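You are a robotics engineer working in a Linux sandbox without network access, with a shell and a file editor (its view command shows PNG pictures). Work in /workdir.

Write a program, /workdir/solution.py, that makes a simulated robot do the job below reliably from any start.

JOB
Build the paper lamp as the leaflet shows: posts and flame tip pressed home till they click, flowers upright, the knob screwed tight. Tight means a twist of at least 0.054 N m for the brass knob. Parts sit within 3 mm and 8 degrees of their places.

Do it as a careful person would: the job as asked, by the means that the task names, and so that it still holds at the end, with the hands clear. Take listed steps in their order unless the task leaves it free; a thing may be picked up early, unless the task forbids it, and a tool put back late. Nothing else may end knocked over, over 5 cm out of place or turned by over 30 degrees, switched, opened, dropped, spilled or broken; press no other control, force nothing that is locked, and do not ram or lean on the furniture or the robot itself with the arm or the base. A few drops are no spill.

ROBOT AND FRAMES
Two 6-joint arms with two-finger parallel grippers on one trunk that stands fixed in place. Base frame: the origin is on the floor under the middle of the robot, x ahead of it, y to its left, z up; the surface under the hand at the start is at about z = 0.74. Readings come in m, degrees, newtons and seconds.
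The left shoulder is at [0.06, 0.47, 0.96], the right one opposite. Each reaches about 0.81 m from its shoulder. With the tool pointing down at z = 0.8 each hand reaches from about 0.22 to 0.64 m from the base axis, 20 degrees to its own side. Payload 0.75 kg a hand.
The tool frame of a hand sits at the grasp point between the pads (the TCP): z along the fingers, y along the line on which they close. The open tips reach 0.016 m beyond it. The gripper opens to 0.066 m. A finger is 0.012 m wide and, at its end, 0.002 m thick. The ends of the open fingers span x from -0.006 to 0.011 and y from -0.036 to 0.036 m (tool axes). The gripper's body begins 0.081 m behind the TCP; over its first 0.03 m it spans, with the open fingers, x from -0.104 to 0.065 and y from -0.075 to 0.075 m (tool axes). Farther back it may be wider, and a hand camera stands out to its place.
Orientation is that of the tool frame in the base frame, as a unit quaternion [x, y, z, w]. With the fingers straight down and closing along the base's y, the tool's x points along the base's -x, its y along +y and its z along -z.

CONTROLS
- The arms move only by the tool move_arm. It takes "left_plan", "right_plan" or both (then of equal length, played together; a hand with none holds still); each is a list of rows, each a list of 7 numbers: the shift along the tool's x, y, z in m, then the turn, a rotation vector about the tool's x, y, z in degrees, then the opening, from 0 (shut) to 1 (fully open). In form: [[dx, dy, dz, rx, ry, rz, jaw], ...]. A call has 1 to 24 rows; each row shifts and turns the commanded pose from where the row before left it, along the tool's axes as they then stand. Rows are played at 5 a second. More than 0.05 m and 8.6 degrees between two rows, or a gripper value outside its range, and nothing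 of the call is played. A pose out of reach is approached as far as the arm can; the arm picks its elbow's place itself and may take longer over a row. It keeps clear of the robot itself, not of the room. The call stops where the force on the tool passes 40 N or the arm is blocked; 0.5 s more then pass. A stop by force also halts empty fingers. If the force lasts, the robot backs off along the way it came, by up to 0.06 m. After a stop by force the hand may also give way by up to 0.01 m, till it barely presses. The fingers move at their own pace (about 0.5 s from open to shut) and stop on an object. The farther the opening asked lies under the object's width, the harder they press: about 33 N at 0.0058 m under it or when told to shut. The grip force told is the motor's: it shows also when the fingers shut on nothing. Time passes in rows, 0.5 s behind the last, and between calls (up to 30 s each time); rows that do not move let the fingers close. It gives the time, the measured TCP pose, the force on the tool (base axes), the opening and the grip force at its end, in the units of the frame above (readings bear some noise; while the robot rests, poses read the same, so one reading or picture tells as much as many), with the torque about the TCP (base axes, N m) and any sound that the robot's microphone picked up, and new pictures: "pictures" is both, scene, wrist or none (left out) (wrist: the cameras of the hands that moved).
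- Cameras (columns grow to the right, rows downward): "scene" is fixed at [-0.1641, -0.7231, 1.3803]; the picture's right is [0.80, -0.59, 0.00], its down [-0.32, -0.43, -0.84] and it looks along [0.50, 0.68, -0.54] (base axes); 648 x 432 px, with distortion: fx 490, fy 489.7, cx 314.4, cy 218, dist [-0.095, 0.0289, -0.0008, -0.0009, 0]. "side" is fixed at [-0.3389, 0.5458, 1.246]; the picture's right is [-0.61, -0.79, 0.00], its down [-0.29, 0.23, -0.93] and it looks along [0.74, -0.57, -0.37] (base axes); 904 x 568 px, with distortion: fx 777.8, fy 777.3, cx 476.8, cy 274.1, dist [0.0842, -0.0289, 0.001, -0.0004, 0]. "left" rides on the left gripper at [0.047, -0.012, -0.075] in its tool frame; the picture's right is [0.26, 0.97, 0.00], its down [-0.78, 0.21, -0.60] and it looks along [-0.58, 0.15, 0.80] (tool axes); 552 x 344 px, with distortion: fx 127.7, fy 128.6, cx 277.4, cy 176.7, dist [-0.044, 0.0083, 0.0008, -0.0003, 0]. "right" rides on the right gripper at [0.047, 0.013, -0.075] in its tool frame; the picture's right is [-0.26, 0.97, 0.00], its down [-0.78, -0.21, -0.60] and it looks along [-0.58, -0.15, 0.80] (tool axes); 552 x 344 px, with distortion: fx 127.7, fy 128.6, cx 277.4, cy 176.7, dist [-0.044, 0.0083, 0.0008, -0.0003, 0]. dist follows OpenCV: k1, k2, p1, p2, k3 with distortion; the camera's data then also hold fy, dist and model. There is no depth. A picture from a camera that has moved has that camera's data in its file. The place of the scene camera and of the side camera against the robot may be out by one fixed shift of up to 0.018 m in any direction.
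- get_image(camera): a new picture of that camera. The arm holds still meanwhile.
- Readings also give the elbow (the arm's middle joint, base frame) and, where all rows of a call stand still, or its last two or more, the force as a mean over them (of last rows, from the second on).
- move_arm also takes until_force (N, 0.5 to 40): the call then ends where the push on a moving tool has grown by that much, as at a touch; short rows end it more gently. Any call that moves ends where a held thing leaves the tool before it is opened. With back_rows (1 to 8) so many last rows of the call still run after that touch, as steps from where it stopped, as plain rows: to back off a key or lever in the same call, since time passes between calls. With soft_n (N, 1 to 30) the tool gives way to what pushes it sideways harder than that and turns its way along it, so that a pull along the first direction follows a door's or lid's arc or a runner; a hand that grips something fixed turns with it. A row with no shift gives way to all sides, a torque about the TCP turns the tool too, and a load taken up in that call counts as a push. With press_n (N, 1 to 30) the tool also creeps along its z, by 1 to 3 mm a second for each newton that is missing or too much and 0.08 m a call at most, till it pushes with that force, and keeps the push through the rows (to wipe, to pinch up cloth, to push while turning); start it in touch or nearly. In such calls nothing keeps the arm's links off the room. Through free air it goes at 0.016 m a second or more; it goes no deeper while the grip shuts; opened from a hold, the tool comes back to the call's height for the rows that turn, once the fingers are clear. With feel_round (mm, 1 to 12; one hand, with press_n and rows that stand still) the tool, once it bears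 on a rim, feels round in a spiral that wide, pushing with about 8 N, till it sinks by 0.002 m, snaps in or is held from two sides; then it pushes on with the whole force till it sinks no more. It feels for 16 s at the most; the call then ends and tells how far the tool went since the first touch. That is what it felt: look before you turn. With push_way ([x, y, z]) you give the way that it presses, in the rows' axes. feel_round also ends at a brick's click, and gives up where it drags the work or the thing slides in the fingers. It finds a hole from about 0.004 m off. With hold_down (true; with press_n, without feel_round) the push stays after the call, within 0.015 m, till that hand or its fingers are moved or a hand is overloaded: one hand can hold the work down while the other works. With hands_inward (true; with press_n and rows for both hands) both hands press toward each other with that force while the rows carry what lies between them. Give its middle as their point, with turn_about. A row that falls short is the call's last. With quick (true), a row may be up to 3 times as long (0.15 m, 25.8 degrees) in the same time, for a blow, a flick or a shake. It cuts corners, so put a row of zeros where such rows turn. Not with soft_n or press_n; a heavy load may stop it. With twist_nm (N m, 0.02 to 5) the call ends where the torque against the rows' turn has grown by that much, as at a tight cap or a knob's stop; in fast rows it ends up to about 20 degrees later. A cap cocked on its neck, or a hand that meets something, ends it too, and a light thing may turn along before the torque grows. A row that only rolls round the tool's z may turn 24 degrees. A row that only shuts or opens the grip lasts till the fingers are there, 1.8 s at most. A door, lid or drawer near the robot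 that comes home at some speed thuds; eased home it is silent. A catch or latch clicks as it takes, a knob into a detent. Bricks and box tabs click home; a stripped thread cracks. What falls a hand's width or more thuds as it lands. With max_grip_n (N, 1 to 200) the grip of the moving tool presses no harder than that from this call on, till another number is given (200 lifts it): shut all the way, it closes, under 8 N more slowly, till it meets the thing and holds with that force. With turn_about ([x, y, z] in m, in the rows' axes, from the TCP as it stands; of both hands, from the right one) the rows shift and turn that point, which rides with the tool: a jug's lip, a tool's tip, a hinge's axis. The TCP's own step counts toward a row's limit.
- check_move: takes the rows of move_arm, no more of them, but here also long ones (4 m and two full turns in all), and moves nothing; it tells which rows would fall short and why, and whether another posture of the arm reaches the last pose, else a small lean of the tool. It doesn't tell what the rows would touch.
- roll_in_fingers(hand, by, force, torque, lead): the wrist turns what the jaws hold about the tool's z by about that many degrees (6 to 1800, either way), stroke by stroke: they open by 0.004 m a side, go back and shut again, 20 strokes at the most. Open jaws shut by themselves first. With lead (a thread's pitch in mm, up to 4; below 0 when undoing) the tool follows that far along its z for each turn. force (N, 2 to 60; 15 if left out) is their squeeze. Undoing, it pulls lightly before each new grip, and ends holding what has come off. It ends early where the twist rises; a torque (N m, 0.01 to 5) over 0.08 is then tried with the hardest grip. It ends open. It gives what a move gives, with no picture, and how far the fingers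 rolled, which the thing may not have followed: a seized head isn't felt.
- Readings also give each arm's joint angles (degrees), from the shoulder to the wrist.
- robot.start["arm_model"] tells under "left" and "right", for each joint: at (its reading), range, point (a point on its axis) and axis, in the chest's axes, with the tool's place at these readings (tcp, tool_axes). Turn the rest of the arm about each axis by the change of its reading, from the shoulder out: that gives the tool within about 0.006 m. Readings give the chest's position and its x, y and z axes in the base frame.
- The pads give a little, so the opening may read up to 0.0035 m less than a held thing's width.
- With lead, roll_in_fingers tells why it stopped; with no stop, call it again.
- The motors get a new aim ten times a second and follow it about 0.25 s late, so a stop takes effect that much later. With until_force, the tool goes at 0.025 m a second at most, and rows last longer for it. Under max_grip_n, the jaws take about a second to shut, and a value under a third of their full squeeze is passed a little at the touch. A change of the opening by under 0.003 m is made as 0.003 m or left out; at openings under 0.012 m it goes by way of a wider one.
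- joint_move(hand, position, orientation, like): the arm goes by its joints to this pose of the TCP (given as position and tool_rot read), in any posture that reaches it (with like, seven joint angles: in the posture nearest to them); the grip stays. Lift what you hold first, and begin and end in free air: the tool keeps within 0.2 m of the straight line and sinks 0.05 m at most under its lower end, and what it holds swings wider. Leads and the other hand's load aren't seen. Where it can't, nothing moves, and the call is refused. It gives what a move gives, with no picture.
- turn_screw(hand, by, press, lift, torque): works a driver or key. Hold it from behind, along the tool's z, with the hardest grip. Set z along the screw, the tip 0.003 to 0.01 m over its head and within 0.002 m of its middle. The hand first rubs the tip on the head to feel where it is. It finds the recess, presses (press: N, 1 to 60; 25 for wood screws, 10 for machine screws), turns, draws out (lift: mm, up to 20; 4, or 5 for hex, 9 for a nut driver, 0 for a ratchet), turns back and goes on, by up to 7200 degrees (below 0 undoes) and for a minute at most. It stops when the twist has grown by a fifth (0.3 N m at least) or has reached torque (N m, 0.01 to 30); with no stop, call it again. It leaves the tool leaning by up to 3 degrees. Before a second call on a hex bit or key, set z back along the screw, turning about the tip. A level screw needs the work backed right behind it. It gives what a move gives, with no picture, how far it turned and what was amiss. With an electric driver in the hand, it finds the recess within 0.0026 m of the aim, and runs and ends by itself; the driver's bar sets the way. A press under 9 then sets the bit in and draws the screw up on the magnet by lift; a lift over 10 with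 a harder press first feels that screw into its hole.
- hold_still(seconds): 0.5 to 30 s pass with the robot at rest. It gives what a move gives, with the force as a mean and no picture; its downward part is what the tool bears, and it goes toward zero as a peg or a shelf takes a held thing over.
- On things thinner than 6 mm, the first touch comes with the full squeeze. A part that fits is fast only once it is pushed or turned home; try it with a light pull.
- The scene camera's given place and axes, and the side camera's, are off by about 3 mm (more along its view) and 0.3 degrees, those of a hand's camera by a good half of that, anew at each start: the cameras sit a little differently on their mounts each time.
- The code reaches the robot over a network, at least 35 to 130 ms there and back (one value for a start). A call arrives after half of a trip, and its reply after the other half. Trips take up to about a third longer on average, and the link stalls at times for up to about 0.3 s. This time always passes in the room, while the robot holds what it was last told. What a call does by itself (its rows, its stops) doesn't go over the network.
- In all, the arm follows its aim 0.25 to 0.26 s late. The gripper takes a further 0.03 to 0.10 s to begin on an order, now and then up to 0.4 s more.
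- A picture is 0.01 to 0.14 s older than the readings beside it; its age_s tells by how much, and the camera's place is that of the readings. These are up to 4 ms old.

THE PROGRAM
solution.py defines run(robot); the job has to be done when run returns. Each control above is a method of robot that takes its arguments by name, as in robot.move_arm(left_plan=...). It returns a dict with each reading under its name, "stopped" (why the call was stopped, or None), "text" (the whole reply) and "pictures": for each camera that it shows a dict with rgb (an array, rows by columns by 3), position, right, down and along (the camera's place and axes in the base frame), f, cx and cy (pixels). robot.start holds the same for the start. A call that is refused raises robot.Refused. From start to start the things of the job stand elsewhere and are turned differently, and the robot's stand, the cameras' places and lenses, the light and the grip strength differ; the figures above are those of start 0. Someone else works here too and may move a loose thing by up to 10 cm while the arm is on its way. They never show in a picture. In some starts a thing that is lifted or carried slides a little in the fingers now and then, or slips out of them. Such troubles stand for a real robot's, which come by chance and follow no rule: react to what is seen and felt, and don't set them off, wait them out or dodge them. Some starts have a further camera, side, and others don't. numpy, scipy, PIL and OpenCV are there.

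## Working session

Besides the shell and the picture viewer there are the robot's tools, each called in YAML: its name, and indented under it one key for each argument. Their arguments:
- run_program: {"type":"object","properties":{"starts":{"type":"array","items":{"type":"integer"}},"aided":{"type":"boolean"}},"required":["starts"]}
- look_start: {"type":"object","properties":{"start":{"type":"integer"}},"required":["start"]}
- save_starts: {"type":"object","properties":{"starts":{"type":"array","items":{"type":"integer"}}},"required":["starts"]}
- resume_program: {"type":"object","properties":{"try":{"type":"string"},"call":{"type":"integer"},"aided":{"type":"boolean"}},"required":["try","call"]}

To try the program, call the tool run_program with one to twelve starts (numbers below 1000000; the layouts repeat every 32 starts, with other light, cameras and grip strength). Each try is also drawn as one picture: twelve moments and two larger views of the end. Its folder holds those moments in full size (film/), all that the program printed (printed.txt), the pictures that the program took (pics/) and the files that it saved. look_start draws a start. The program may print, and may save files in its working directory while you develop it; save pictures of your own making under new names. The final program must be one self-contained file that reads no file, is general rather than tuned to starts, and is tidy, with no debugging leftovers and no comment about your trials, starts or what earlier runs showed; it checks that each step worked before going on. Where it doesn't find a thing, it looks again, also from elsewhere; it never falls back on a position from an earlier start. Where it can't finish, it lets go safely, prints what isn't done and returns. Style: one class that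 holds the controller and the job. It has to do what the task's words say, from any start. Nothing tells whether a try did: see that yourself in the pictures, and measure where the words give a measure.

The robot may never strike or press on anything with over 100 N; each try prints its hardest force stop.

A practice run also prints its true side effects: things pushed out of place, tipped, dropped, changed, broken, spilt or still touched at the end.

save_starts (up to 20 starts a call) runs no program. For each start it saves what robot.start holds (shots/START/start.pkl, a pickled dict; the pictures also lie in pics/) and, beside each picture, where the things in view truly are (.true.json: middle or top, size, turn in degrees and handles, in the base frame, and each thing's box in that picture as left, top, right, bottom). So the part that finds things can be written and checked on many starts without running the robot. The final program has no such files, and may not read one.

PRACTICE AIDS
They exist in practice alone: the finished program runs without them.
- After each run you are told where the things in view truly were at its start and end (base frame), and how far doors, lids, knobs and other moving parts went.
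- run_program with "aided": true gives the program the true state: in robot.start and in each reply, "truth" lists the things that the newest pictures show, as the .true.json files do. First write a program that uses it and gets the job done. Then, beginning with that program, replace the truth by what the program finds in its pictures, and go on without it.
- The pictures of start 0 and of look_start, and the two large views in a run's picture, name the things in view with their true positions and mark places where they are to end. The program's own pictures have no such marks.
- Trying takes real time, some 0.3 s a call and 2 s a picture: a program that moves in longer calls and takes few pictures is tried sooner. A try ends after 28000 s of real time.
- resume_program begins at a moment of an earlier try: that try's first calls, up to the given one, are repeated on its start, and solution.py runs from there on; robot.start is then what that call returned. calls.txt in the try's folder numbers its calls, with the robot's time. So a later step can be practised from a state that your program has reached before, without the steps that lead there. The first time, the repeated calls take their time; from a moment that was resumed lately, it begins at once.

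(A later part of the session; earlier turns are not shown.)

View /workdir/pics/a.png

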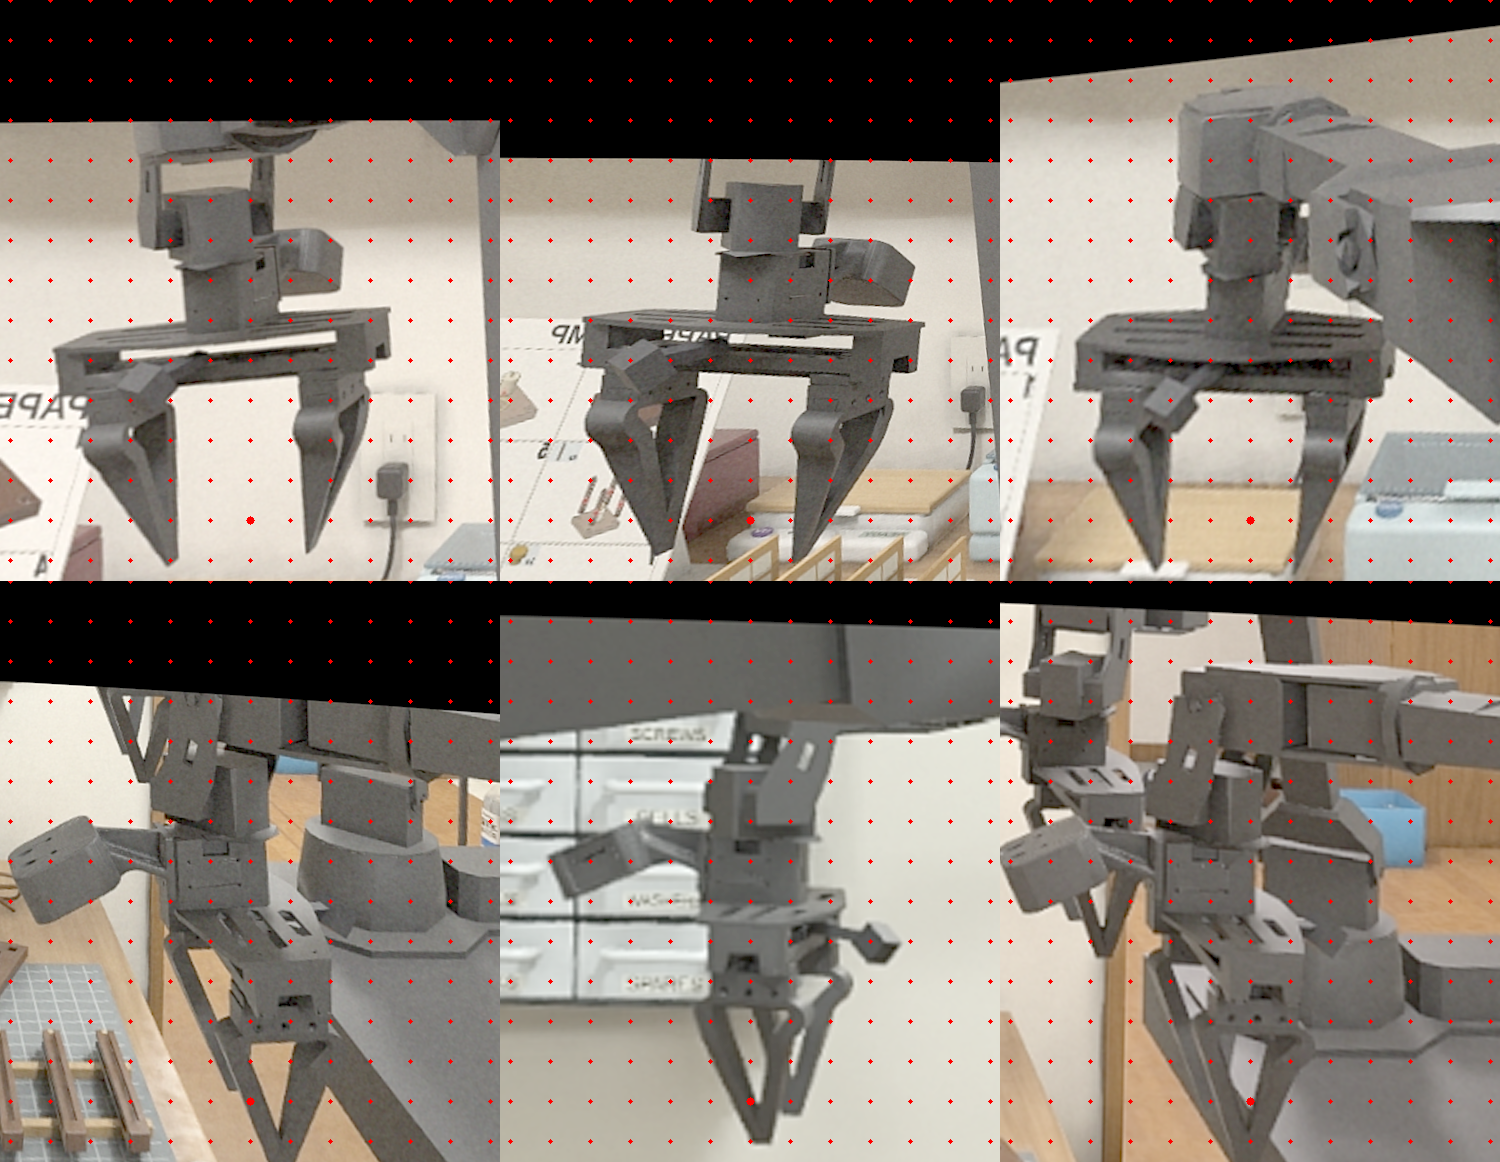

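```bash
mkdir -p /workdir/src; cd /workdir; cat > src/10_head.py <<'E'
"""Builds the paper lamp of the leaflet with two soft-jointed arms.

The hand cameras find their true poses on the grid of the craft board, which
calibrates the arms. Parts are found by fitting edge models to the pictures.
The right arm assembles; the left arm feeds it and watches the insertions.
"""
import itertools
from types import SimpleNamespace as Record

import cv2
import numpy as np
from scipy.spatial.transform import Rotation

rad, deg, norm = np.radians, np.degrees, np.linalg.norm
X, Y, Z = np.eye(3)

# The arms (m, rad, N m / rad).
SHOULDER = {"left": np.array([0.06, 0.47, 0.96]), "right": np.array([0.06, -0.47, 0.96])}
MIRROR = {"left": -1.0, "right": 1.0}
UPPER_ARM, FOREARM, HAND = 0.30585, 0.3, 0.1997
ELBOW_BEND = np.arctan2(0.05955, 0.3)
JOINT_LOW = rad([-170, -100, 22, -170, -100, -170])
JOINT_HIGH = rad([170, 68, 170, 170, 120, 170])
STIFFNESS = np.array([43.0, 265.0, 227.0, 78.0, 37.0, 10.4])
DEAD_BAND = rad([0.2, 0.52, 0.45, 0.3, 0.25, 0.2])
SAG = rad([0.0, -0.12, -0.05, 0.0, 0.0, 0.0])
FULL_OPENING = 0.066

# The craft board, relative to the point on it under the lamp base's first place.
DESK_Z, MAT_Z, GRID = 0.74, 0.748, 0.02
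MAT_MIDDLE, MAT_HALF = np.array([-0.035, 0.0]), np.array([0.12, 0.44])
E
cat > src/20_geom.py <<'E'


# Poses are 4 x 4 matrices; a twist is a shift and a rotation vector.

def pose(position=(0, 0, 0), rotation=np.eye(3)):
    out = np.eye(4)
    out[:3, :3], out[:3, 3] = rotation, position
    return out


def inverse(a):
    return pose(-a[:3, :3].T @ a[:3, 3], a[:3, :3].T)


def apply(a, points):
    return np.asarray(points, float) @ a[:3, :3].T + a[:3, 3]


def turn(vector):
    angle = norm(vector)
    if angle < 1e-12:
        return np.eye(3)
    x, y, z = np.asarray(vector) / angle
    k = np.array([[0, -z, y], [z, 0, -x], [-y, x, 0]])
    return np.eye(3) + np.sin(angle) * k + (1 - np.cos(angle)) * k @ k


def unit(v):
    return v / norm(v, axis=-1, keepdims=True)


def wrap(angle, period=2 * np.pi):
    return (angle + period / 2) % period - period / 2


def twisted(a, twist):
    """The pose shifted, and turned about its own origin, in base axes."""
    return pose(a[:3, 3] + twist[:3], turn(twist[3:]) @ a[:3, :3])


def twist_between(a, b):
    return np.r_[b[:3, 3] - a[:3, 3], Rotation.from_matrix(b[:3, :3] @ a[:3, :3].T).as_rotvec()]


def shifted(a, shift):
    return pose(a[:3, 3] + shift, a[:3, :3])


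def heading(a):
    return np.arctan2(a[1, 0], a[0, 0])


def tool_pose(position, azimuth=0.0, tilt=0.0):
    """Fingers down, then tilted toward the azimuth (degrees); the camera trails."""
    return pose(position, turn(Z * rad(azimuth)) @ turn(-Y * rad(tilt)) @ np.diag([-1.0, 1.0, -1.0]))


def chain(side, q):
    """The tool's pose, the joints' axes and a point on each axis."""
    s, shoulder = MIRROR[side], SHOULDER[side]
    waist = turn(Z * s * q[0])
    elbow = shoulder + waist @ turn(Y * (q[1] + ELBOW_BEND))[:, 2] * UPPER_ARM
    fore = waist @ turn(Y * (q[1] + q[2]))
    wrist = elbow + fore[:, 2] * FOREARM
    rolled = fore @ turn(Z * s * q[3])
    tool = rolled @ turn(Y * q[4]) @ turn(Z * s * q[5])
    axes = np.array([s * Z, waist[:, 1], waist[:, 1], s * fore[:, 2], rolled[:, 1], s * tool[:, 2]])
    return pose(wrist + tool[:, 2] * HAND, tool), axes, np.array([shoulder, shoulder, elbow, wrist, wrist, wrist])


def jacobian(side, q, point=None):
    tool, axes, origins = chain(side, q)
    point = tool[:3, 3] if point is None else point
    return np.vstack([np.cross(axes, point - origins).T, axes.T])


def joints_for(side, tool):
    """The elbow-up joint angles for a tool pose, or None where it is out of reach."""
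    s = MIRROR[side]
    wrist = tool[:3, 3] - tool[:3, 2] * HAND - SHOULDER[side]
    reach = norm(wrist)
    if not 0.1 < reach < UPPER_ARM + FOREARM - 1e-4:
        return None
    azimuth, slope = np.arctan2(wrist[1], wrist[0]), np.arctan2(norm(wrist[:2]), wrist[2])
    upper = slope - np.arccos((UPPER_ARM ** 2 + reach ** 2 - FOREARM ** 2) / (2 * UPPER_ARM * reach))
    fore = slope + np.arccos((FOREARM ** 2 + reach ** 2 - UPPER_ARM ** 2) / (2 * FOREARM * reach))
    m = (turn(Z * azimuth) @ turn(Y * fore)).T @ tool[:3, :3]
    return np.array([s * azimuth, upper - ELBOW_BEND, fore - upper + ELBOW_BEND, s * np.arctan2(m[1, 2], m[0, 2]),
                     np.arccos(np.clip(m[2, 2], -1, 1)), s * np.arctan2(m[2, 1], -m[2, 0])])
E
cat > src/30_camera.py <<'E'


# A view is a picture with its lens and the camera's pose.

def make_view(picture):
    u, _, vt = np.linalg.svd(np.c_[picture["right"], picture["down"], picture["along"]])
    rgb = np.asarray(picture["rgb"], np.float32)
    return Record(rgb=rgb, log=np.log(cv2.GaussianBlur(rgb, (0, 0), 0.6) + 14), pose=pose(picture["position"], u @ vt),
                  focal=np.array([picture["f"], picture.get("fy", picture["f"])]),
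                  centre=np.array([picture["cx"], picture["cy"]]), lens=np.array(picture.get("dist", [0.0] * 5), float),
                  size=np.array(rgb.shape[1::-1]), free=np.ones(rgb.shape[:2], np.float32), blockers=[])


def distort(lens, xy):
    k1, k2, p1, p2, k3 = lens
    x, y = xy[..., 0], xy[..., 1]
    r = x * x + y * y
    gain = 1 + r * (k1 + r * (k2 + r * k3))
    return np.stack([x * gain + 2 * p1 * x * y + p2 * (r + 2 * x * x),
                     y * gain + 2 * p2 * x * y + p1 * (r + 2 * y * y)], -1)


def project(view, points, camera=None):
    local = apply(inverse(view.pose if camera is None else camera), points)
    xy = local[..., :2] / np.maximum(local[..., 2:], 1e-4)
    limit = 1.25 * norm(view.size / 2 / view.focal)
    xy = xy * np.minimum(1, limit / np.maximum(norm(xy, axis=-1, keepdims=True), 1e-9))
    return distort(view.lens, xy) * view.focal + view.centre


def rays(view, pixels):
    """Unit rays in the camera's axes."""
    goal = (np.asarray(pixels, float) - view.centre) / view.focal
    xy = goal.copy()
    for _ in range(16):
        xy += 0.6 * (goal - distort(view.lens, xy))
    return unit(np.concatenate([xy, np.ones_like(xy[..., :1])], -1))


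def at_height(camera, directions, height):
    world = directions @ camera[:3, :3].T
    return camera[:3, 3] + world * (height - camera[2, 3]) / np.minimum(world[..., 2:], -1e-3)


def sample(image, pixels, border=cv2.BORDER_REPLICATE):
    flat = np.asarray(pixels, np.float32).reshape(-1, 2)
    grid = np.pad(flat, ((0, -len(flat) % 512 + 512), (0, 0))).reshape(-1, 512, 2)
    out = cv2.remap(image, grid[..., 0], grid[..., 1], cv2.INTER_LINEAR, borderMode=border)
    return out.reshape(-1, *image.shape[2:])[:len(flat)].reshape(*np.shape(pixels)[:-1], *image.shape[2:])


def in_sight(view, pixels):
    return sample(view.free, pixels, cv2.BORDER_CONSTANT) > 0.99


def grid_marks(view):
    """Points on thin pale lines: their rays, the normals of the lines' planes, a pixel's angle."""
    smooth = cv2.GaussianBlur(np.log(view.rgb.mean(2) + 12), (0, 0), 1.1)
    gx, gy, xx, yy, xy = (cv2.Sobel(smooth, cv2.CV_32F, a, b) / c
                          for a, b, c in ((1, 0, 8), (0, 1, 8), (2, 0, 4), (0, 2, 4), (1, 1, 4)))
    mean, spread = (xx + yy) / 2, np.hypot((xx - yy) / 2, xy)
    crest = mean - spread
    colour = cv2.GaussianBlur(view.rgb, (0, 0), 1.5)
    found = (crest < -0.004) & (np.abs(mean + spread) < -0.45 * crest) & (colour.mean(2) > 35)
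    found &= (np.ptp(colour, axis=2) < 0.25 * (colour.max(2) + 8)) & (view.free > 0.99)
    found[:3] = found[-3:] = found[:, :3] = found[:, -3:] = False
    row, column = np.nonzero(found)
    skew, stretch = (cv2.GaussianBlur(a * (crest < 0), (0, 0), 1.5)[found] for a in (xy, xx - yy))
    angle = 0.5 * np.arctan2(-2 * skew, -stretch)
    across = np.c_[np.cos(angle), np.sin(angle)]
    step = across * (-(np.c_[gx[found], gy[found]] * across).sum(1) / crest[found])[:, None]
    near = (np.abs(step) < 0.6).all(1)
    pixels, across = (np.c_[column, row] + step)[near], across[near]
    ray = rays(view, pixels)
    normal = unit(np.cross(ray, rays(view, pixels + across[:, ::-1] * [1, -1])))
    return Record(ray=ray, normal=normal, pixel=np.abs((rays(view, pixels + across) * normal).sum(1)))


def over_mat(marks, camera, board, margin):
    place = at_height(camera, marks.ray, MAT_Z)[:, :2] - board - MAT_MIDDLE
    return (np.abs(place) < MAT_HALF + margin).all(1) & (marks.ray @ camera[2, :3] < -0.2)


def grid_guesses(marks, camera, pivot, board, span):
    """Camera poses, turned about the pivot by up to span degrees, in which the marks repeat like the grid."""
    normal, ray = marks.normal @ camera[:3, :3].T, marks.ray @ camera[:3, :3].T
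    use = over_mat(marks, camera, board, 0.03) & (np.abs(normal[:, :2]).min(1) < 0.25) & (ray[:, 2] < -0.45)
    use = np.nonzero(use)[0][::max(1, use.sum() // 1200)]
    if len(use) < 30:
        return []
    family = np.abs(normal[use, 0]) < np.abs(normal[use, 1])
    steps = rad(np.linspace(-span, span, 2 * int(np.ceil(span / 1.6)) + 1))
    tries = np.array(list(itertools.product(steps, repeat=3)))
    turns = Rotation.from_rotvec(tries[norm(tries, axis=1) <= 1.15 * rad(span)]).as_matrix()
    places = pivot + turns @ (camera[:3, 3] - pivot)
    turned = np.einsum("gij,nj->gni", turns, ray[use])
    bins, extent, spectra = 2048, 12.0, []
    for axis in (0, 1):
        part = turned[:, family == axis]
        index = np.round(part[..., axis] / -part[..., 2] / extent * bins).astype(int) % bins
        counts = np.bincount((index + bins * np.arange(len(turns))[:, None]).ravel(), minlength=bins * len(turns))
        spectra.append(np.fft.rfft(counts.reshape(-1, bins), axis=1)[:, :400])
    heights = MAT_Z + np.arange(400) / extent * GRID
    score = (np.abs(spectra[0]) + np.abs(spectra[1])) * (np.abs(heights - places[:, 2:]) < 0.002 * span + 0.004)
    guesses = []
    for g in np.argsort(-score.max(1))[:3]:
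        k = score[g].argmax()
        place = board + MAT_MIDDLE + np.angle([spectra[0][g, k], spectra[1][g, k]]) / (2 * np.pi) * GRID
        place = places[g, :2] + wrap(place - places[g, :2], GRID)
        guesses.append(pose([*place, heights[k]], turns[g] @ camera[:3, :3]))
    return guesses


def fit_grid(marks, camera, board, prior=None, scales=(2.5, 1.5, 1.0, 0.7, 0.5, 0.4, 0.4)):
    """Refines a camera pose on the grid; prior is a pose and its information matrix."""
    mean, weight = prior or (camera, np.diag([1e2] * 3 + [1.0] * 3))
    origin = board + MAT_MIDDLE
    for scale in scales:
        normal = marks.normal @ camera[:3, :3].T
        use = over_mat(marks, camera, board, -0.006) & (np.abs(normal[:, :2]).min(1) < 0.12)
        axis = (np.abs(normal[use, 0]) < np.abs(normal[use, 1])).astype(int)
        each, eye = np.arange(len(axis)), camera[:3, 3]
        ray, point = marks.ray[use] @ camera[:3, :3].T, at_height(camera, marks.ray[use], MAT_Z)
        to_line = np.zeros((len(axis), 3))
        to_line[each, axis] = point[each, axis] - wrap(point[each, axis] - origin[axis], GRID) - eye[axis]
        to_line[:, 2] = MAT_Z - eye[2]
        plane = np.cross(np.eye(3)[1 - axis], unit(to_line)) / marks.pixel[use, None]
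        error, slope = (plane * ray).sum(1), np.c_[plane / norm(point - eye, axis=1)[:, None], np.cross(ray, plane)]
        resolved = GRID * np.abs(slope[each, axis]) > 3.5
        trust = 0.5 * resolved / (1 + (error / scale) ** 2) ** 2
        information = slope.T @ (slope * trust[:, None])
        pull = weight @ twist_between(camera, mean) - slope.T @ (trust * error)
        camera = twisted(camera, np.linalg.solve(information + weight, pull))
    hits = int(((np.abs(error) < 0.7) & resolved).sum())
    return Record(pose=camera, hits=hits, share=hits / max(resolved.sum(), 1), information=information)
E
cat > src/40_shape.py <<'E'


# A shape is a set of blocks (boxes or upright cylinders) less its holes, with its edges.

def box(x, y, z, at=(0, 0)):
    return Record(low=np.array([x[0] + at[0], y[0] + at[1], z[0]]), round=False,
                  high=np.array([x[1] + at[0], y[1] + at[1], z[1]]))


def prism(width, z, at=(0, 0)):
    return box((-width / 2, width / 2), (-width / 2, width / 2), z, at)


def cylinder(width, z):
    block = prism(width, z)
    block.round = True
    return block


def contains(blocks, points):
    inside = np.zeros(points.shape[:-1], bool)
    for block in blocks:
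        within = ((points > block.low) & (points < block.high)).all(-1)
        inside |= within & (norm(points[..., :2], axis=-1) < block.high[0]) if block.round else within
    return inside


def make_shape(solids, holes=(), profile=(), gap=0.002, tone="warm"):
    """Edges are the boxes' creases, and the outline of a (radius, height) profile turned about z."""
    points, tangents = [np.zeros((0, 3))], [np.zeros((0, 3))]
    boxes = [b for b in (*solids, *holes) if not b.round]
    for axis in range(3):
        a, b = (axis + 1) % 3, (axis + 2) % 3
        corners = itertools.product(*({c for block in boxes for c in (block.low[k], block.high[k])} for k in (a, b)))
        cuts = sorted({c for block in boxes for c in (block.low[axis], block.high[axis])})
        counts = [(p, q, max(1, round((q - p) / gap))) for p, q in zip(cuts, cuts[1:]) if q - p > 0.4 * gap]
        along = np.array([p + (q - p) * (i + 0.5) / n for p, q, n in counts for i in range(n)])
        for corner in corners:
            line = np.zeros((len(along), 3))
            line[:, axis], line[:, [a, b]] = along, corner
            around = line[:, None] + 1e-5 * np.array(
                [i * np.eye(3)[a] + j * np.eye(3)[b] for i in (-1, 1) for j in (-1, 1)])
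            filled = contains([s for s in solids if not s.round], around) & ~contains(holes, around)
            points.append(line[filled.sum(1) % 2 == 1])
            tangents.append(np.tile(np.eye(3)[axis], (len(points[-1]), 1)))
    profile = np.array(profile, float).reshape(-1, 2)
    steps = unit(np.diff(profile, axis=0))
    for (radius, height), before, after in zip(profile[1:], steps, steps[1:]):
        if before @ after < 0.6:
            angle = np.linspace(0, 2 * np.pi, int(2 * np.pi * radius / gap) + 4, endpoint=False)
            points.append(np.c_[radius * np.cos(angle), radius * np.sin(angle), np.full_like(angle, height)])
            tangents.append(np.c_[-np.sin(angle), np.cos(angle), 0 * angle])
    flanks = [(*(p + (q - p) * (i + 0.5) / n), *step) for p, q, step in zip(profile, profile[1:], steps)
              if abs(step[1]) > 0.1 for n in [max(1, round(norm(q - p) / gap))] for i in range(n)]
    low, high = np.min([s.low for s in solids], 0), np.max([s.high for s in solids], 0)
    return Record(solids=list(solids), holes=list(holes), points=np.vstack(points), tangents=np.vstack(tangents),
                  flanks=np.array(flanks).reshape(-1, 4), low=low, high=high, tone=tone)


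def outline(shape, eye):
    """Edge points and their directions as seen from the eye, all in the shape's frame."""
    radius, height, outward, upward = shape.flanks.T
    cosine = (radius - outward / upward * (height - eye[2])) / max(norm(eye[:2]), 1e-6)
    radius, height, outward, upward, cosine = (np.tile(a[np.abs(cosine) < 1], 2)
                                               for a in (radius, height, outward, upward, cosine))
    angle = np.arctan2(eye[1], eye[0]) + np.arccos(cosine) * np.repeat([1, -1], len(cosine) // 2)
    c, s = np.cos(angle), np.sin(angle)
    return (np.vstack([shape.points, np.c_[radius * c, radius * s, height]]),
            np.vstack([shape.tangents, np.c_[outward * c, outward * s, upward]]))


def passage(block, eye, steps, grow):
    """Where the lines eye + t * step enter and leave a block."""
    steps = np.where(np.abs(steps) < 1e-9, 1e-9, steps)
    near, far = (block.low - grow - eye) / steps, (block.high + grow - eye) / steps
    enter, leave = np.minimum(near, far).max(1), np.maximum(near, far).min(1)
    if block.round:
        a, b = (steps[:, :2] ** 2).sum(1), steps[:, :2] @ eye[:2]
        root = np.sqrt(np.maximum(b * b - a * (eye[:2] @ eye[:2] - (block.high[0] + grow) ** 2), 0))
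        enter, leave = np.maximum(enter, (-b - root) / a), np.minimum(leave, (-b + root) / a)
    return enter, leave


def hidden(shape, eye, points, grow=-2e-5):
    """Which points the shape hides from the eye."""
    steps = points - eye
    out = np.zeros(len(points), bool)
    enter, leave = passage(Record(low=shape.low, high=shape.high, round=False), eye, steps, grow)
    some = np.nonzero(np.maximum(enter, 0) < np.minimum(leave, 1))[0]
    if len(some):
        holes = [passage(hole, eye, steps[some], -grow) for hole in shape.holes]
        for solid in shape.solids:
            enter, leave = passage(solid, eye, steps[some], grow)
            enter, leave = np.maximum(enter, 0), np.minimum(leave, 1)
            blocked = enter < leave
            for first, last in holes:
                blocked &= (first > enter) | (last < leave)
            out[some] |= blocked
    return out


def unblocked(view, points, skip=None):
    seen = in_sight(view, project(view, points))
    for thing, shape, place, grow in view.blockers:
        if thing is not skip:
            local = inverse(place)
            seen &= ~hidden(shape, apply(local, view.pose[:3, 3]), apply(local, points), grow)
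    return seen


def edge_profiles(view, shape, place, reach, skip=None):
    """For each visible edge point: how a twist of the shape moves it, and the edge strength across it."""
    eye = apply(inverse(place), view.pose[:3, 3])
    points, tangents = outline(shape, eye)
    seen = ~hidden(shape, eye, points)
    points, tangents = apply(place, points[seen]), tangents[seen] @ place[:3, :3].T
    seen = unblocked(view, points, skip)
    points, tangents = points[seen], tangents[seen]
    pixels = project(view, points)
    gain = np.stack([(project(view, points + 1e-5 * axis) - pixels) / 1e-5 for axis in np.eye(3)], -1)
    along = np.einsum("nij,nj->ni", gain, tangents)
    length = np.maximum(norm(along, axis=1), 1e-9)
    along /= length[:, None]
    across = along[:, ::-1] * [1, -1]
    shift = np.einsum("ni,nij->nj", across, gain)
    offsets = np.arange(-reach, reach + 0.1, 0.5)
    line = pixels[:, None] + across[:, None] * offsets[:, None]
    slope = sum(sample(view.log, line + 0.5 * across[:, None] + k * along[:, None])
                - sample(view.log, line - 0.5 * across[:, None] + k * along[:, None]) for k in (-1, 0, 1)) / 3
    grey = slope.mean(-1)
    strength = np.sqrt(grey ** 2 + 1.5 * ((slope - grey[..., None]) ** 2).sum(-1))
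    gate = np.ones_like(strength)
    if shape.tone == "warm":
        sides = [sample(view.log, line + k * across[:, None]) for k in (-1.5, 1.5)]
        gate = np.clip((np.maximum(*(s[..., 0] - s[..., 2] for s in sides)) - view.cast - 0.03) / 0.12, 0.1, 1)
    return Record(slope=np.c_[shift, np.cross(points - place[:3, 3], shift)], offsets=offsets, strength=strength,
                  score=gate * strength / (strength + 0.06), weight=np.minimum(length * 0.002 / 2, 1),
                  points=points, pixels=pixels, across=across)


def nearest_edges(edges, width):
    """The offset of the likeliest edge on each profile, and its score."""
    s = edges.strength
    peak = (s[:, 1:-1] >= s[:, :-2]) & (s[:, 1:-1] > s[:, 2:])
    merit = peak * edges.score[:, 1:-1] * np.sqrt(s[:, 1:-1]) * np.exp(-0.5 * (edges.offsets[1:-1] / width) ** 2)
    each, k = np.arange(len(s)), merit.argmax(1) + 1
    left, middle, right = s[each, k - 1], s[each, k], s[each, k + 1]
    fine = np.clip(0.25 * (left - right) / np.minimum(left - 2 * middle + right, -1e-9), -0.25, 0.25)
    return edges.offsets[k] + fine, edges.score[each, k] * (merit.max(1) > 0)


def fit_shape(views, shape, place, freedom, skip=None, search=True):
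    """Fits a pose to the views' edges; the columns of freedom are the twists it may be off by (one sigma)."""
    def gather(at, reach):
        return [edge_profiles(view, shape, at, reach, skip) for view in views]

    start, amount = place, np.zeros(freedom.shape[1])
    failed = Record(pose=place, quality=0.0, count=0, sigma=np.ones_like(amount))
    slope = np.vstack([e.slope for e in gather(place, 1)]) @ freedom
    if len(slope) < 8:
        return failed
    reach = min(np.ceil(2.5 * np.percentile(norm(slope, axis=1), 90)) + 2, 24)
    if search and reach > 3:
        edges = gather(place, reach)
        every = max(1, len(slope) // 400)
        score = np.vstack([e.score * e.weight[:, None] for e in edges])[::every].astype(np.float32)
        slope, rng = slope[::every].astype(np.float32), np.random.default_rng(0)
        tries, spread = rng.normal(size=(2500, len(amount))), 1.0
        tries[0] = 0
        for blur in (3.0, 2.0, 1.2, 0.8, 0.5):
            table = cv2.GaussianBlur(score, (15, 1), blur)
            table -= table.mean(1, keepdims=True)
            index = np.clip(2 * (tries.astype(np.float32) @ slope.T + reach) + 0.5, 0, table.shape[1] - 1).astype(int)
            merit = table[np.arange(len(table)), index].mean(1) - 0.002 * (tries ** 2).sum(1)
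            best = tries[np.argsort(-merit)[:30]]
            spread *= 0.55
            noise = rng.normal(size=(900, len(amount))) * spread * rng.uniform(0.1, 1, (900, 1))
            tries = np.vstack([best, np.repeat(best, 30, 0) + noise])
        amount = best[0]
    for width, scale in ((1.5, 1.0), (1.0, 0.6), (0.8, 0.45), (0.8, 0.45)):
        place = twisted(start, freedom @ amount)
        edges = gather(place, 3)
        slope, weight = np.vstack([e.slope for e in edges]) @ freedom, np.concatenate([e.weight for e in edges])
        if len(slope) < 8:
            return failed
        offset, score = map(np.concatenate, zip(*(nearest_edges(e, width) for e in edges)))
        step = np.zeros_like(amount)
        for _ in range(3):
            trust = 2 * weight * score ** 2 / (1 + ((offset - slope @ step) / scale) ** 2) ** 2
            information = slope.T @ (slope * trust[:, None]) + np.eye(len(amount))
            step = np.linalg.solve(information, slope.T @ (trust * offset) - amount)
        amount = amount + step
    matched = (np.abs(offset - slope @ step) < 0.8) & (score > 0.25)
    return Record(pose=twisted(start, freedom @ amount), quality=float(weight @ matched / weight.sum()),
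                  count=int(matched.sum()), sigma=np.sqrt(np.diag(np.linalg.inv(information))))


def leeway(shift, tilt, spin, axes=np.eye(3)):
    """Twists along and about the given axes: shifts in m, tilts (about x and y) and spin (about z) in degrees."""
    sizes = np.r_[np.broadcast_to(shift, 3), rad(np.broadcast_to(tilt, 2)), rad(spin)]
    return (np.kron(np.eye(2), axes) * sizes)[:, sizes > 0]
E
cat > src/50_parts.py <<'E'


# The parts. Each has its origin in the middle of its underside and z up.

CORNERS = [(0.05 * i, 0.05 * j) for i in (-1, 1) for j in (-1, 1)]
BASE_TOP, SOCKET_DEPTH, POST_TOP, GROOVE = 0.022, 0.012, 0.145, 0.0028
BASE = make_shape([prism(0.132, (0, BASE_TOP)), cylinder(0.0515, (0, 0.029))],
                  [prism(0.0169, (BASE_TOP - SOCKET_DEPTH, 0.03), at) for at in CORNERS]
                  + [cylinder(0.0405, (BASE_TOP, 0.03))],
                  [(0.03, BASE_TOP), (0.026, BASE_TOP), (0.026, 0.029), (0.02, 0.029), (0.02, BASE_TOP), (0, BASE_TOP)])
POST = make_shape([prism(0.016, (0, POST_TOP)), cylinder(0.0078, (0, 0.154))],
                  [box(*pair, (0.013, 0.146)) for side in ((0.004, 0.009), (-0.009, -0.004))
                   for pair in ((side, (-GROOVE, GROOVE)), ((-GROOVE, GROOVE), side))],
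                  [(0.004, POST_TOP), (0.004, 0.154), (0.003, 0.155), (0, 0.155)])
PANE = make_shape([box((-0.045, 0.045), (-0.002, 0.002), (0, 0.13))])
LID = make_shape([prism(0.128, (0, 0.01)), cylinder(0.0058, (0, 0.02))],
                 [prism(0.0098, (-0.001, 0.011), at) for at in CORNERS]
                 + [prism(0.033, (-0.001, 0.011), 0.49 * np.array(at)) for at in CORNERS],
                 [(0.003, 0.01), (0.003, 0.02), (0, 0.02)])
CANDLE = make_shape([cylinder(0.0378, (0, 0.04)), cylinder(0.0058, (0, 0.05))], [],
                    [(0, 0), (0.019, 0), (0.019, 0.04), (0, 0.04)], tone="any")
E
cat > src/60_arm.py <<'E'


class LampBuilder:
    """The controller of both arms and the job."""

    def __init__(self, robot):
        self.robot, self.board, self.things, self.heard = robot, np.zeros(2), [], ""
        self.left, self.right = self.arms = [self.make_arm(side) for side in ("left", "right")]
        self.take_readings(robot.start)
        for arm in self.arms:
            arm.aim = arm.q.copy()

    # Calibration: from the motors' readings to the true poses of the camera and the fingers.

    def make_arm(self, side):
        start = self.robot.start
        read = pose(start[side + "_position"], Rotation.from_quat(start[side + "_tool_rot"]).as_matrix())
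        mount = inverse(read) @ make_view(start["pictures"][side]).pose
        return Record(side=side, mount=mount, eye=mount.copy(), errors=np.zeros(15), sightings=[], anchor=None,
                      covariance=np.diag(np.r_[rad([1.5, 1, 1, 3, 2, 1]), [0.003] * 3, rad([0.5] * 3), [0.005] * 3]) ** 2,
                      lead=np.array([SAG - DEAD_BAND, SAG + DEAD_BAND]), jaw=1.0, held=None, grip=None)

    @staticmethod
    def model_camera(arm, q, errors=None):
        errors = arm.errors if errors is None else errors
        tool = chain(arm.side, q + errors[:6])[0]
        return shifted(tool @ pose(errors[6:9], turn(errors[9:12])) @ arm.mount, errors[12:])

    def model_slope(self, arm, q):
        tool, camera = chain(arm.side, q + arm.errors[:6])[0], self.model_camera(arm, q)
        axes, lever = tool[:3, :3], camera[:3, 3] - arm.errors[12:] - tool[:3, 3]
        slope = np.zeros((6, 15))
        slope[:, :6] = jacobian(arm.side, q + arm.errors[:6], tool[:3, 3] + lever)
        slope[:3, 6:9], slope[:3, 9:12], slope[3:, 9:12] = axes, np.cross(axes.T, lever).T, axes
        slope[:3, 12:] = np.eye(3)
        return slope

    def camera_at(self, arm, q):
        """The model's camera pose, corrected by the last sighting as far as that was near."""
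        camera = self.model_camera(arm, q)
        if arm.anchor is None:
            return camera
        return twisted(camera, arm.anchor[1] * np.exp(-(norm(q - arm.anchor[0]) / 0.5) ** 2))

    def tool(self, arm, q=None):
        return self.camera_at(arm, arm.q if q is None else q) @ inverse(arm.eye)

    def solve(self, arm, tool):
        """The joint readings at which the fingers truly have this pose, or None."""
        ideal = tool @ arm.eye @ inverse(pose(arm.errors[6:9], turn(arm.errors[9:12])) @ arm.mount)
        ideal = shifted(ideal, -arm.errors[12:])
        for _ in range(1 if arm.anchor is None else 2):
            q = joints_for(arm.side, ideal)
            if q is None:
                return None
            q = q - arm.errors[:6]
            if arm.anchor is not None:
                ideal = twisted(ideal, twist_between(self.tool(arm, q), tool))
        return q if ((q > JOINT_LOW) & (q < JOINT_HIGH)).all() else None

    def learn(self, arm, fit):
        """Adds a true camera pose to the arm's calibration."""
        q, scatter = arm.q.copy(), np.diag(np.r_[[0.0006] * 3, rad([0.15] * 3)] ** 2)
        noise = np.linalg.inv(fit.information + np.eye(6))
        slope, miss = self.model_slope(arm, q), twist_between(self.model_camera(arm, q), fit.pose)
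        gain = arm.covariance @ slope.T @ np.linalg.inv(slope @ arm.covariance @ slope.T + scatter + noise)
        arm.errors = arm.errors + gain @ miss
        arm.covariance = arm.covariance - gain @ slope @ arm.covariance + np.eye(15) * 4e-9
        miss = twist_between(self.model_camera(arm, q), fit.pose)
        arm.anchor = (q, scatter @ np.linalg.solve(scatter + noise, miss))

    def take_readings(self, reply):
        for arm in self.arms:
            q = rad(np.delete(reply[arm.side + "_joint angles"], 2))
            read = pose(reply[arm.side + "_position"], Rotation.from_quat(reply[arm.side + "_tool_rot"]).as_matrix())
            weight = np.r_[[1e4] * 3, [1.2e3] * 3]
            slope = jacobian(arm.side, q) * weight[:, None]
            miss = twist_between(chain(arm.side, q)[0], read) * weight
            arm.q = q + np.linalg.solve(slope.T @ slope + np.eye(6) * 2e3 ** 2, slope.T @ miss)
            arm.width, arm.squeeze = reply[arm.side + "_width"], reply[arm.side + "_finger_force"]

    # Motion: joint paths with the friction's dead band added, sent as rows.

    def send(self, arm, aims, jaw=None, **options):
        """Plays commanded joint angles, one row each; False where the robot stopped early."""
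        arm.jaw = arm.jaw if jaw is None else float(np.clip(jaw / FULL_OPENING, 0, 1))
        rows, last, path = [], chain(arm.side, arm.aim)[0], []
        for begin, end in zip([arm.aim, *aims], aims):
            step = twist_between(last, chain(arm.side, end)[0])
            count = int(max(norm(step[:3]) / 0.045, deg(norm(step[3:])) / 7.8)) + 1
            for q in np.linspace(begin, end, count + 1)[1:]:
                here = chain(arm.side, q)[0]
                step = twist_between(np.eye(4), inverse(last) @ here)
                rows.append([*map(float, step[:3]), *map(float, deg(step[3:])), arm.jaw])
                last = here
                path.append(q)
        for first in range(0, len(rows), 24):
            reply = self.robot.move_arm(**{arm.side + "_plan": rows[first:first + 24]}, **options)
            self.take_readings(reply)
            self.reply = reply
            arm.aim = path[first:first + 24][-1]
            if reply["stopped"]:
                arm.aim = arm.q + arm.lead.mean(0)
                return False
        return True

    def follow(self, arm, path, jaw=None, push=None, **options):
        """Moves through joint readings, leading each joint by its friction; push adds a force (N, base axes)."""
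        aims, last, middle = [], arm.q, arm.lead.mean(0)
        way = np.zeros(6)
        for q in path:
            moving = np.abs(q - last) > rad(0.025)
            way, last = np.where(moving, np.sign(q - last), way), np.where(moving, q, last)
            aims.append(q + np.where(way > 0, arm.lead[1], np.where(way < 0, arm.lead[0], middle)))
            if push is not None:
                aims[-1] += jacobian(arm.side, q)[:3].T @ push / STIFFNESS
        return self.send(arm, aims, jaw, **options)

    def line(self, arm, goal, step=0.02):
        """Joint readings along the straight line to a tool pose, or None."""
        start = self.tool(arm)
        twist = twist_between(start, goal)
        count = int(max(norm(twist[:3]), norm(twist[3:]) * 0.2) / step) + 1
        path = [self.solve(arm, twisted(start, twist * k / count)) for k in range(1, count + 1)]
        return None if any(q is None for q in path) else path

    def settle(self, arm, q, tolerance=0.0004, tries=4):
        """Closes what is left between the readings and q, and learns the leads that this takes."""
        for _ in range(tries):
            miss = q - arm.q
            error = jacobian(arm.side, q) @ miss
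            if norm(error[:3]) < tolerance and norm(error[3:]) < 8 * tolerance:
                return True
            before = arm.q
            if not self.follow(arm, [q]):
                return False
            for index, asked in enumerate((miss < -rad(0.025), miss > rad(0.025))):
                arm.lead[index] += np.clip(q - arm.q, -rad(0.3), rad(0.3)) * asked * 0.8
            arm.lead[0], arm.lead[1] = np.minimum(*arm.lead), np.maximum(*arm.lead)
            arm.lead = np.clip(arm.lead, SAG - DEAD_BAND - rad(0.8), SAG + DEAD_BAND + rad(0.8))
        return False
E
cat > build.py <<'E'
import glob,sys
src=''.join(open(f).read() for f in sorted(glob.glob('/workdir/src/*.py')))
open('/workdir/dev/core.py','w').write(src)
if len(sys.argv)>1 and sys.argv[1]=='final': open('/workdir/solution.py','w').write(src)
elif len(sys.argv)>1: open('/workdir/solution.py','w').write(src+'\n\n'+open('/workdir/dev/hooks.py').read()+'\n\n'+open(f'/workdir/dev/{sys.argv[1]}.py').read())
compile(src,'core','exec')
E
cat > dev/hooks.py <<'E'
import pickle,time,sys
np.set_printoptions(precision=2,suppress=True,linewidth=200,floatmode='fixed',sign=' ')
def mmdeg(t): return np.r_[t[:3]*1000,deg(t[3:])]
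E
cat > dev/e1.py <<'E'
def run(robot):
    j=LampBuilder(robot)
    j.board=np.array([t for t in robot.start['truth'] if t['name']=='lamp base'][0]['centre'][:2]); B=np.r_[j.board,0]
    log=[]
    def goj(arm,T):
        q=j.solve(arm,T); n=int(np.abs(q-arm.q).max()/rad(7))+2
        j.follow(arm,list(np.linspace(arm.q,q,n+1)[1:])); return q
    def look(arm):
        pic=robot.get_image(camera=arm.side)['pictures'][arm.side]
        v=make_view(pic); m=grid_marks(v); cam=j.camera_at(arm,arm.q)
        if len(arm.sightings)<3:
            fits=[fit_grid(m,g,j.board) for g in grid_guesses(m,cam,j.tool(arm)[:3,3],j.board,8 if not arm.sightings else 3)]
            f=max(fits,key=lambda f:f.hits)
        else: f=fit_grid(m,cam,j.board)
        print('   look',arm.side,f.hits,'%.2f'%f.share,mmdeg(twist_between(cam,f.pose)))
        if f.share>0.7: j.learn(arm,f); arm.sightings.append(1)
        log.append(dict(side=arm.side,pic=pic,q=arm.q,cam=f.pose,width=arm.width,jaw=arm.jaw,share=f.share,mount=arm.mount,B=B,aim=arm.aim))
    goj(j.left,tool_pose([0.3,0.35,1.03],-20,0))
    for arm,poses in [(j.right,[((-0.06,-0.12,0.9),0,0),((-0.06,-0.08,0.85),40,20),((-0.04,-0.2,0.82),90,0),((-0.03,-0.2,0.82),-90,-30),((-0.03,-0.14,0.81),-90,-30),((-0.05,-0.04,0.83),0,40),((0.02,-0.04,0.83),90,30),((0.03,-0.02,0.84),60,30),((-0.06,-0.3,0.82),30,0),((-0.03,-0.1,0.83),0,10)]),
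        (j.left,[((-0.1,0.36,0.92),0,0),((-0.11,0.36,0.84),-30,10),((-0.11,0.2,0.84),-90,10),((-0.1,0.1,0.85),-60,20),((-0.06,0.0,0.85),-30,45),((-0.03,0.2,0.92),0,30),((-0.01,0.16,0.91),0,45),((-0.1,0.3,0.88),0,0)])]:
        for p,az,t in poses:
            T=tool_pose(B+p,az,t); q=j.solve(arm,T)
            if q is None: print('unreachable',p);continue
            if arm is j.left: 
                goj(arm,shifted(j.tool(arm),[0,0,max(0,0.92-j.tool(arm)[2,3])])); goj(arm,shifted(T,[0,0,max(0,0.92-p[2])]))
            q=goj(arm,T); o=[]
            for k in range(4):
                o.append(mmdeg(jacobian(arm.side,q)@(q-arm.q))); 
                if j.settle(arm,q,0.0002,1): break
            print(arm.side,p,' | '.join('%.2f %.2f'%(norm(a[:3]),norm(a[3:])) for a in o),deg(arm.lead[0]),deg(arm.lead[1]))
            look(arm)
        for w in (0.05,0.033,0.016,0.0,0.066):
            j.send(arm,[arm.aim]*3,jaw=w); print(w,arm.width,arm.squeeze); look(arm)
        print(deg(arm.errors[:6]),arm.errors[6:9]*1000,deg(arm.errors[9:12]),arm.errors[12:]*1000)
        goj(arm,shifted(j.tool(arm),[0,0,0.1]))
        goj(arm,tool_pose([0.3,-0.35*MIRROR[arm.side],1.03],0,0))
    pickle.dump(log,open('log.pkl','wb'))
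E
python3 build.py e1; time python3 -c "
import sys;sys.path.insert(0,'dev')
from core import *
for s in (BASE,POST,PANE,LID,CANDLE): print(len(s.points),len(s.flanks))"
```

```text
1226 8
1472 6
448 0
1377 5
126 20
real	0m0.673s
user	0m0.667s
sys	0m0.107s
```

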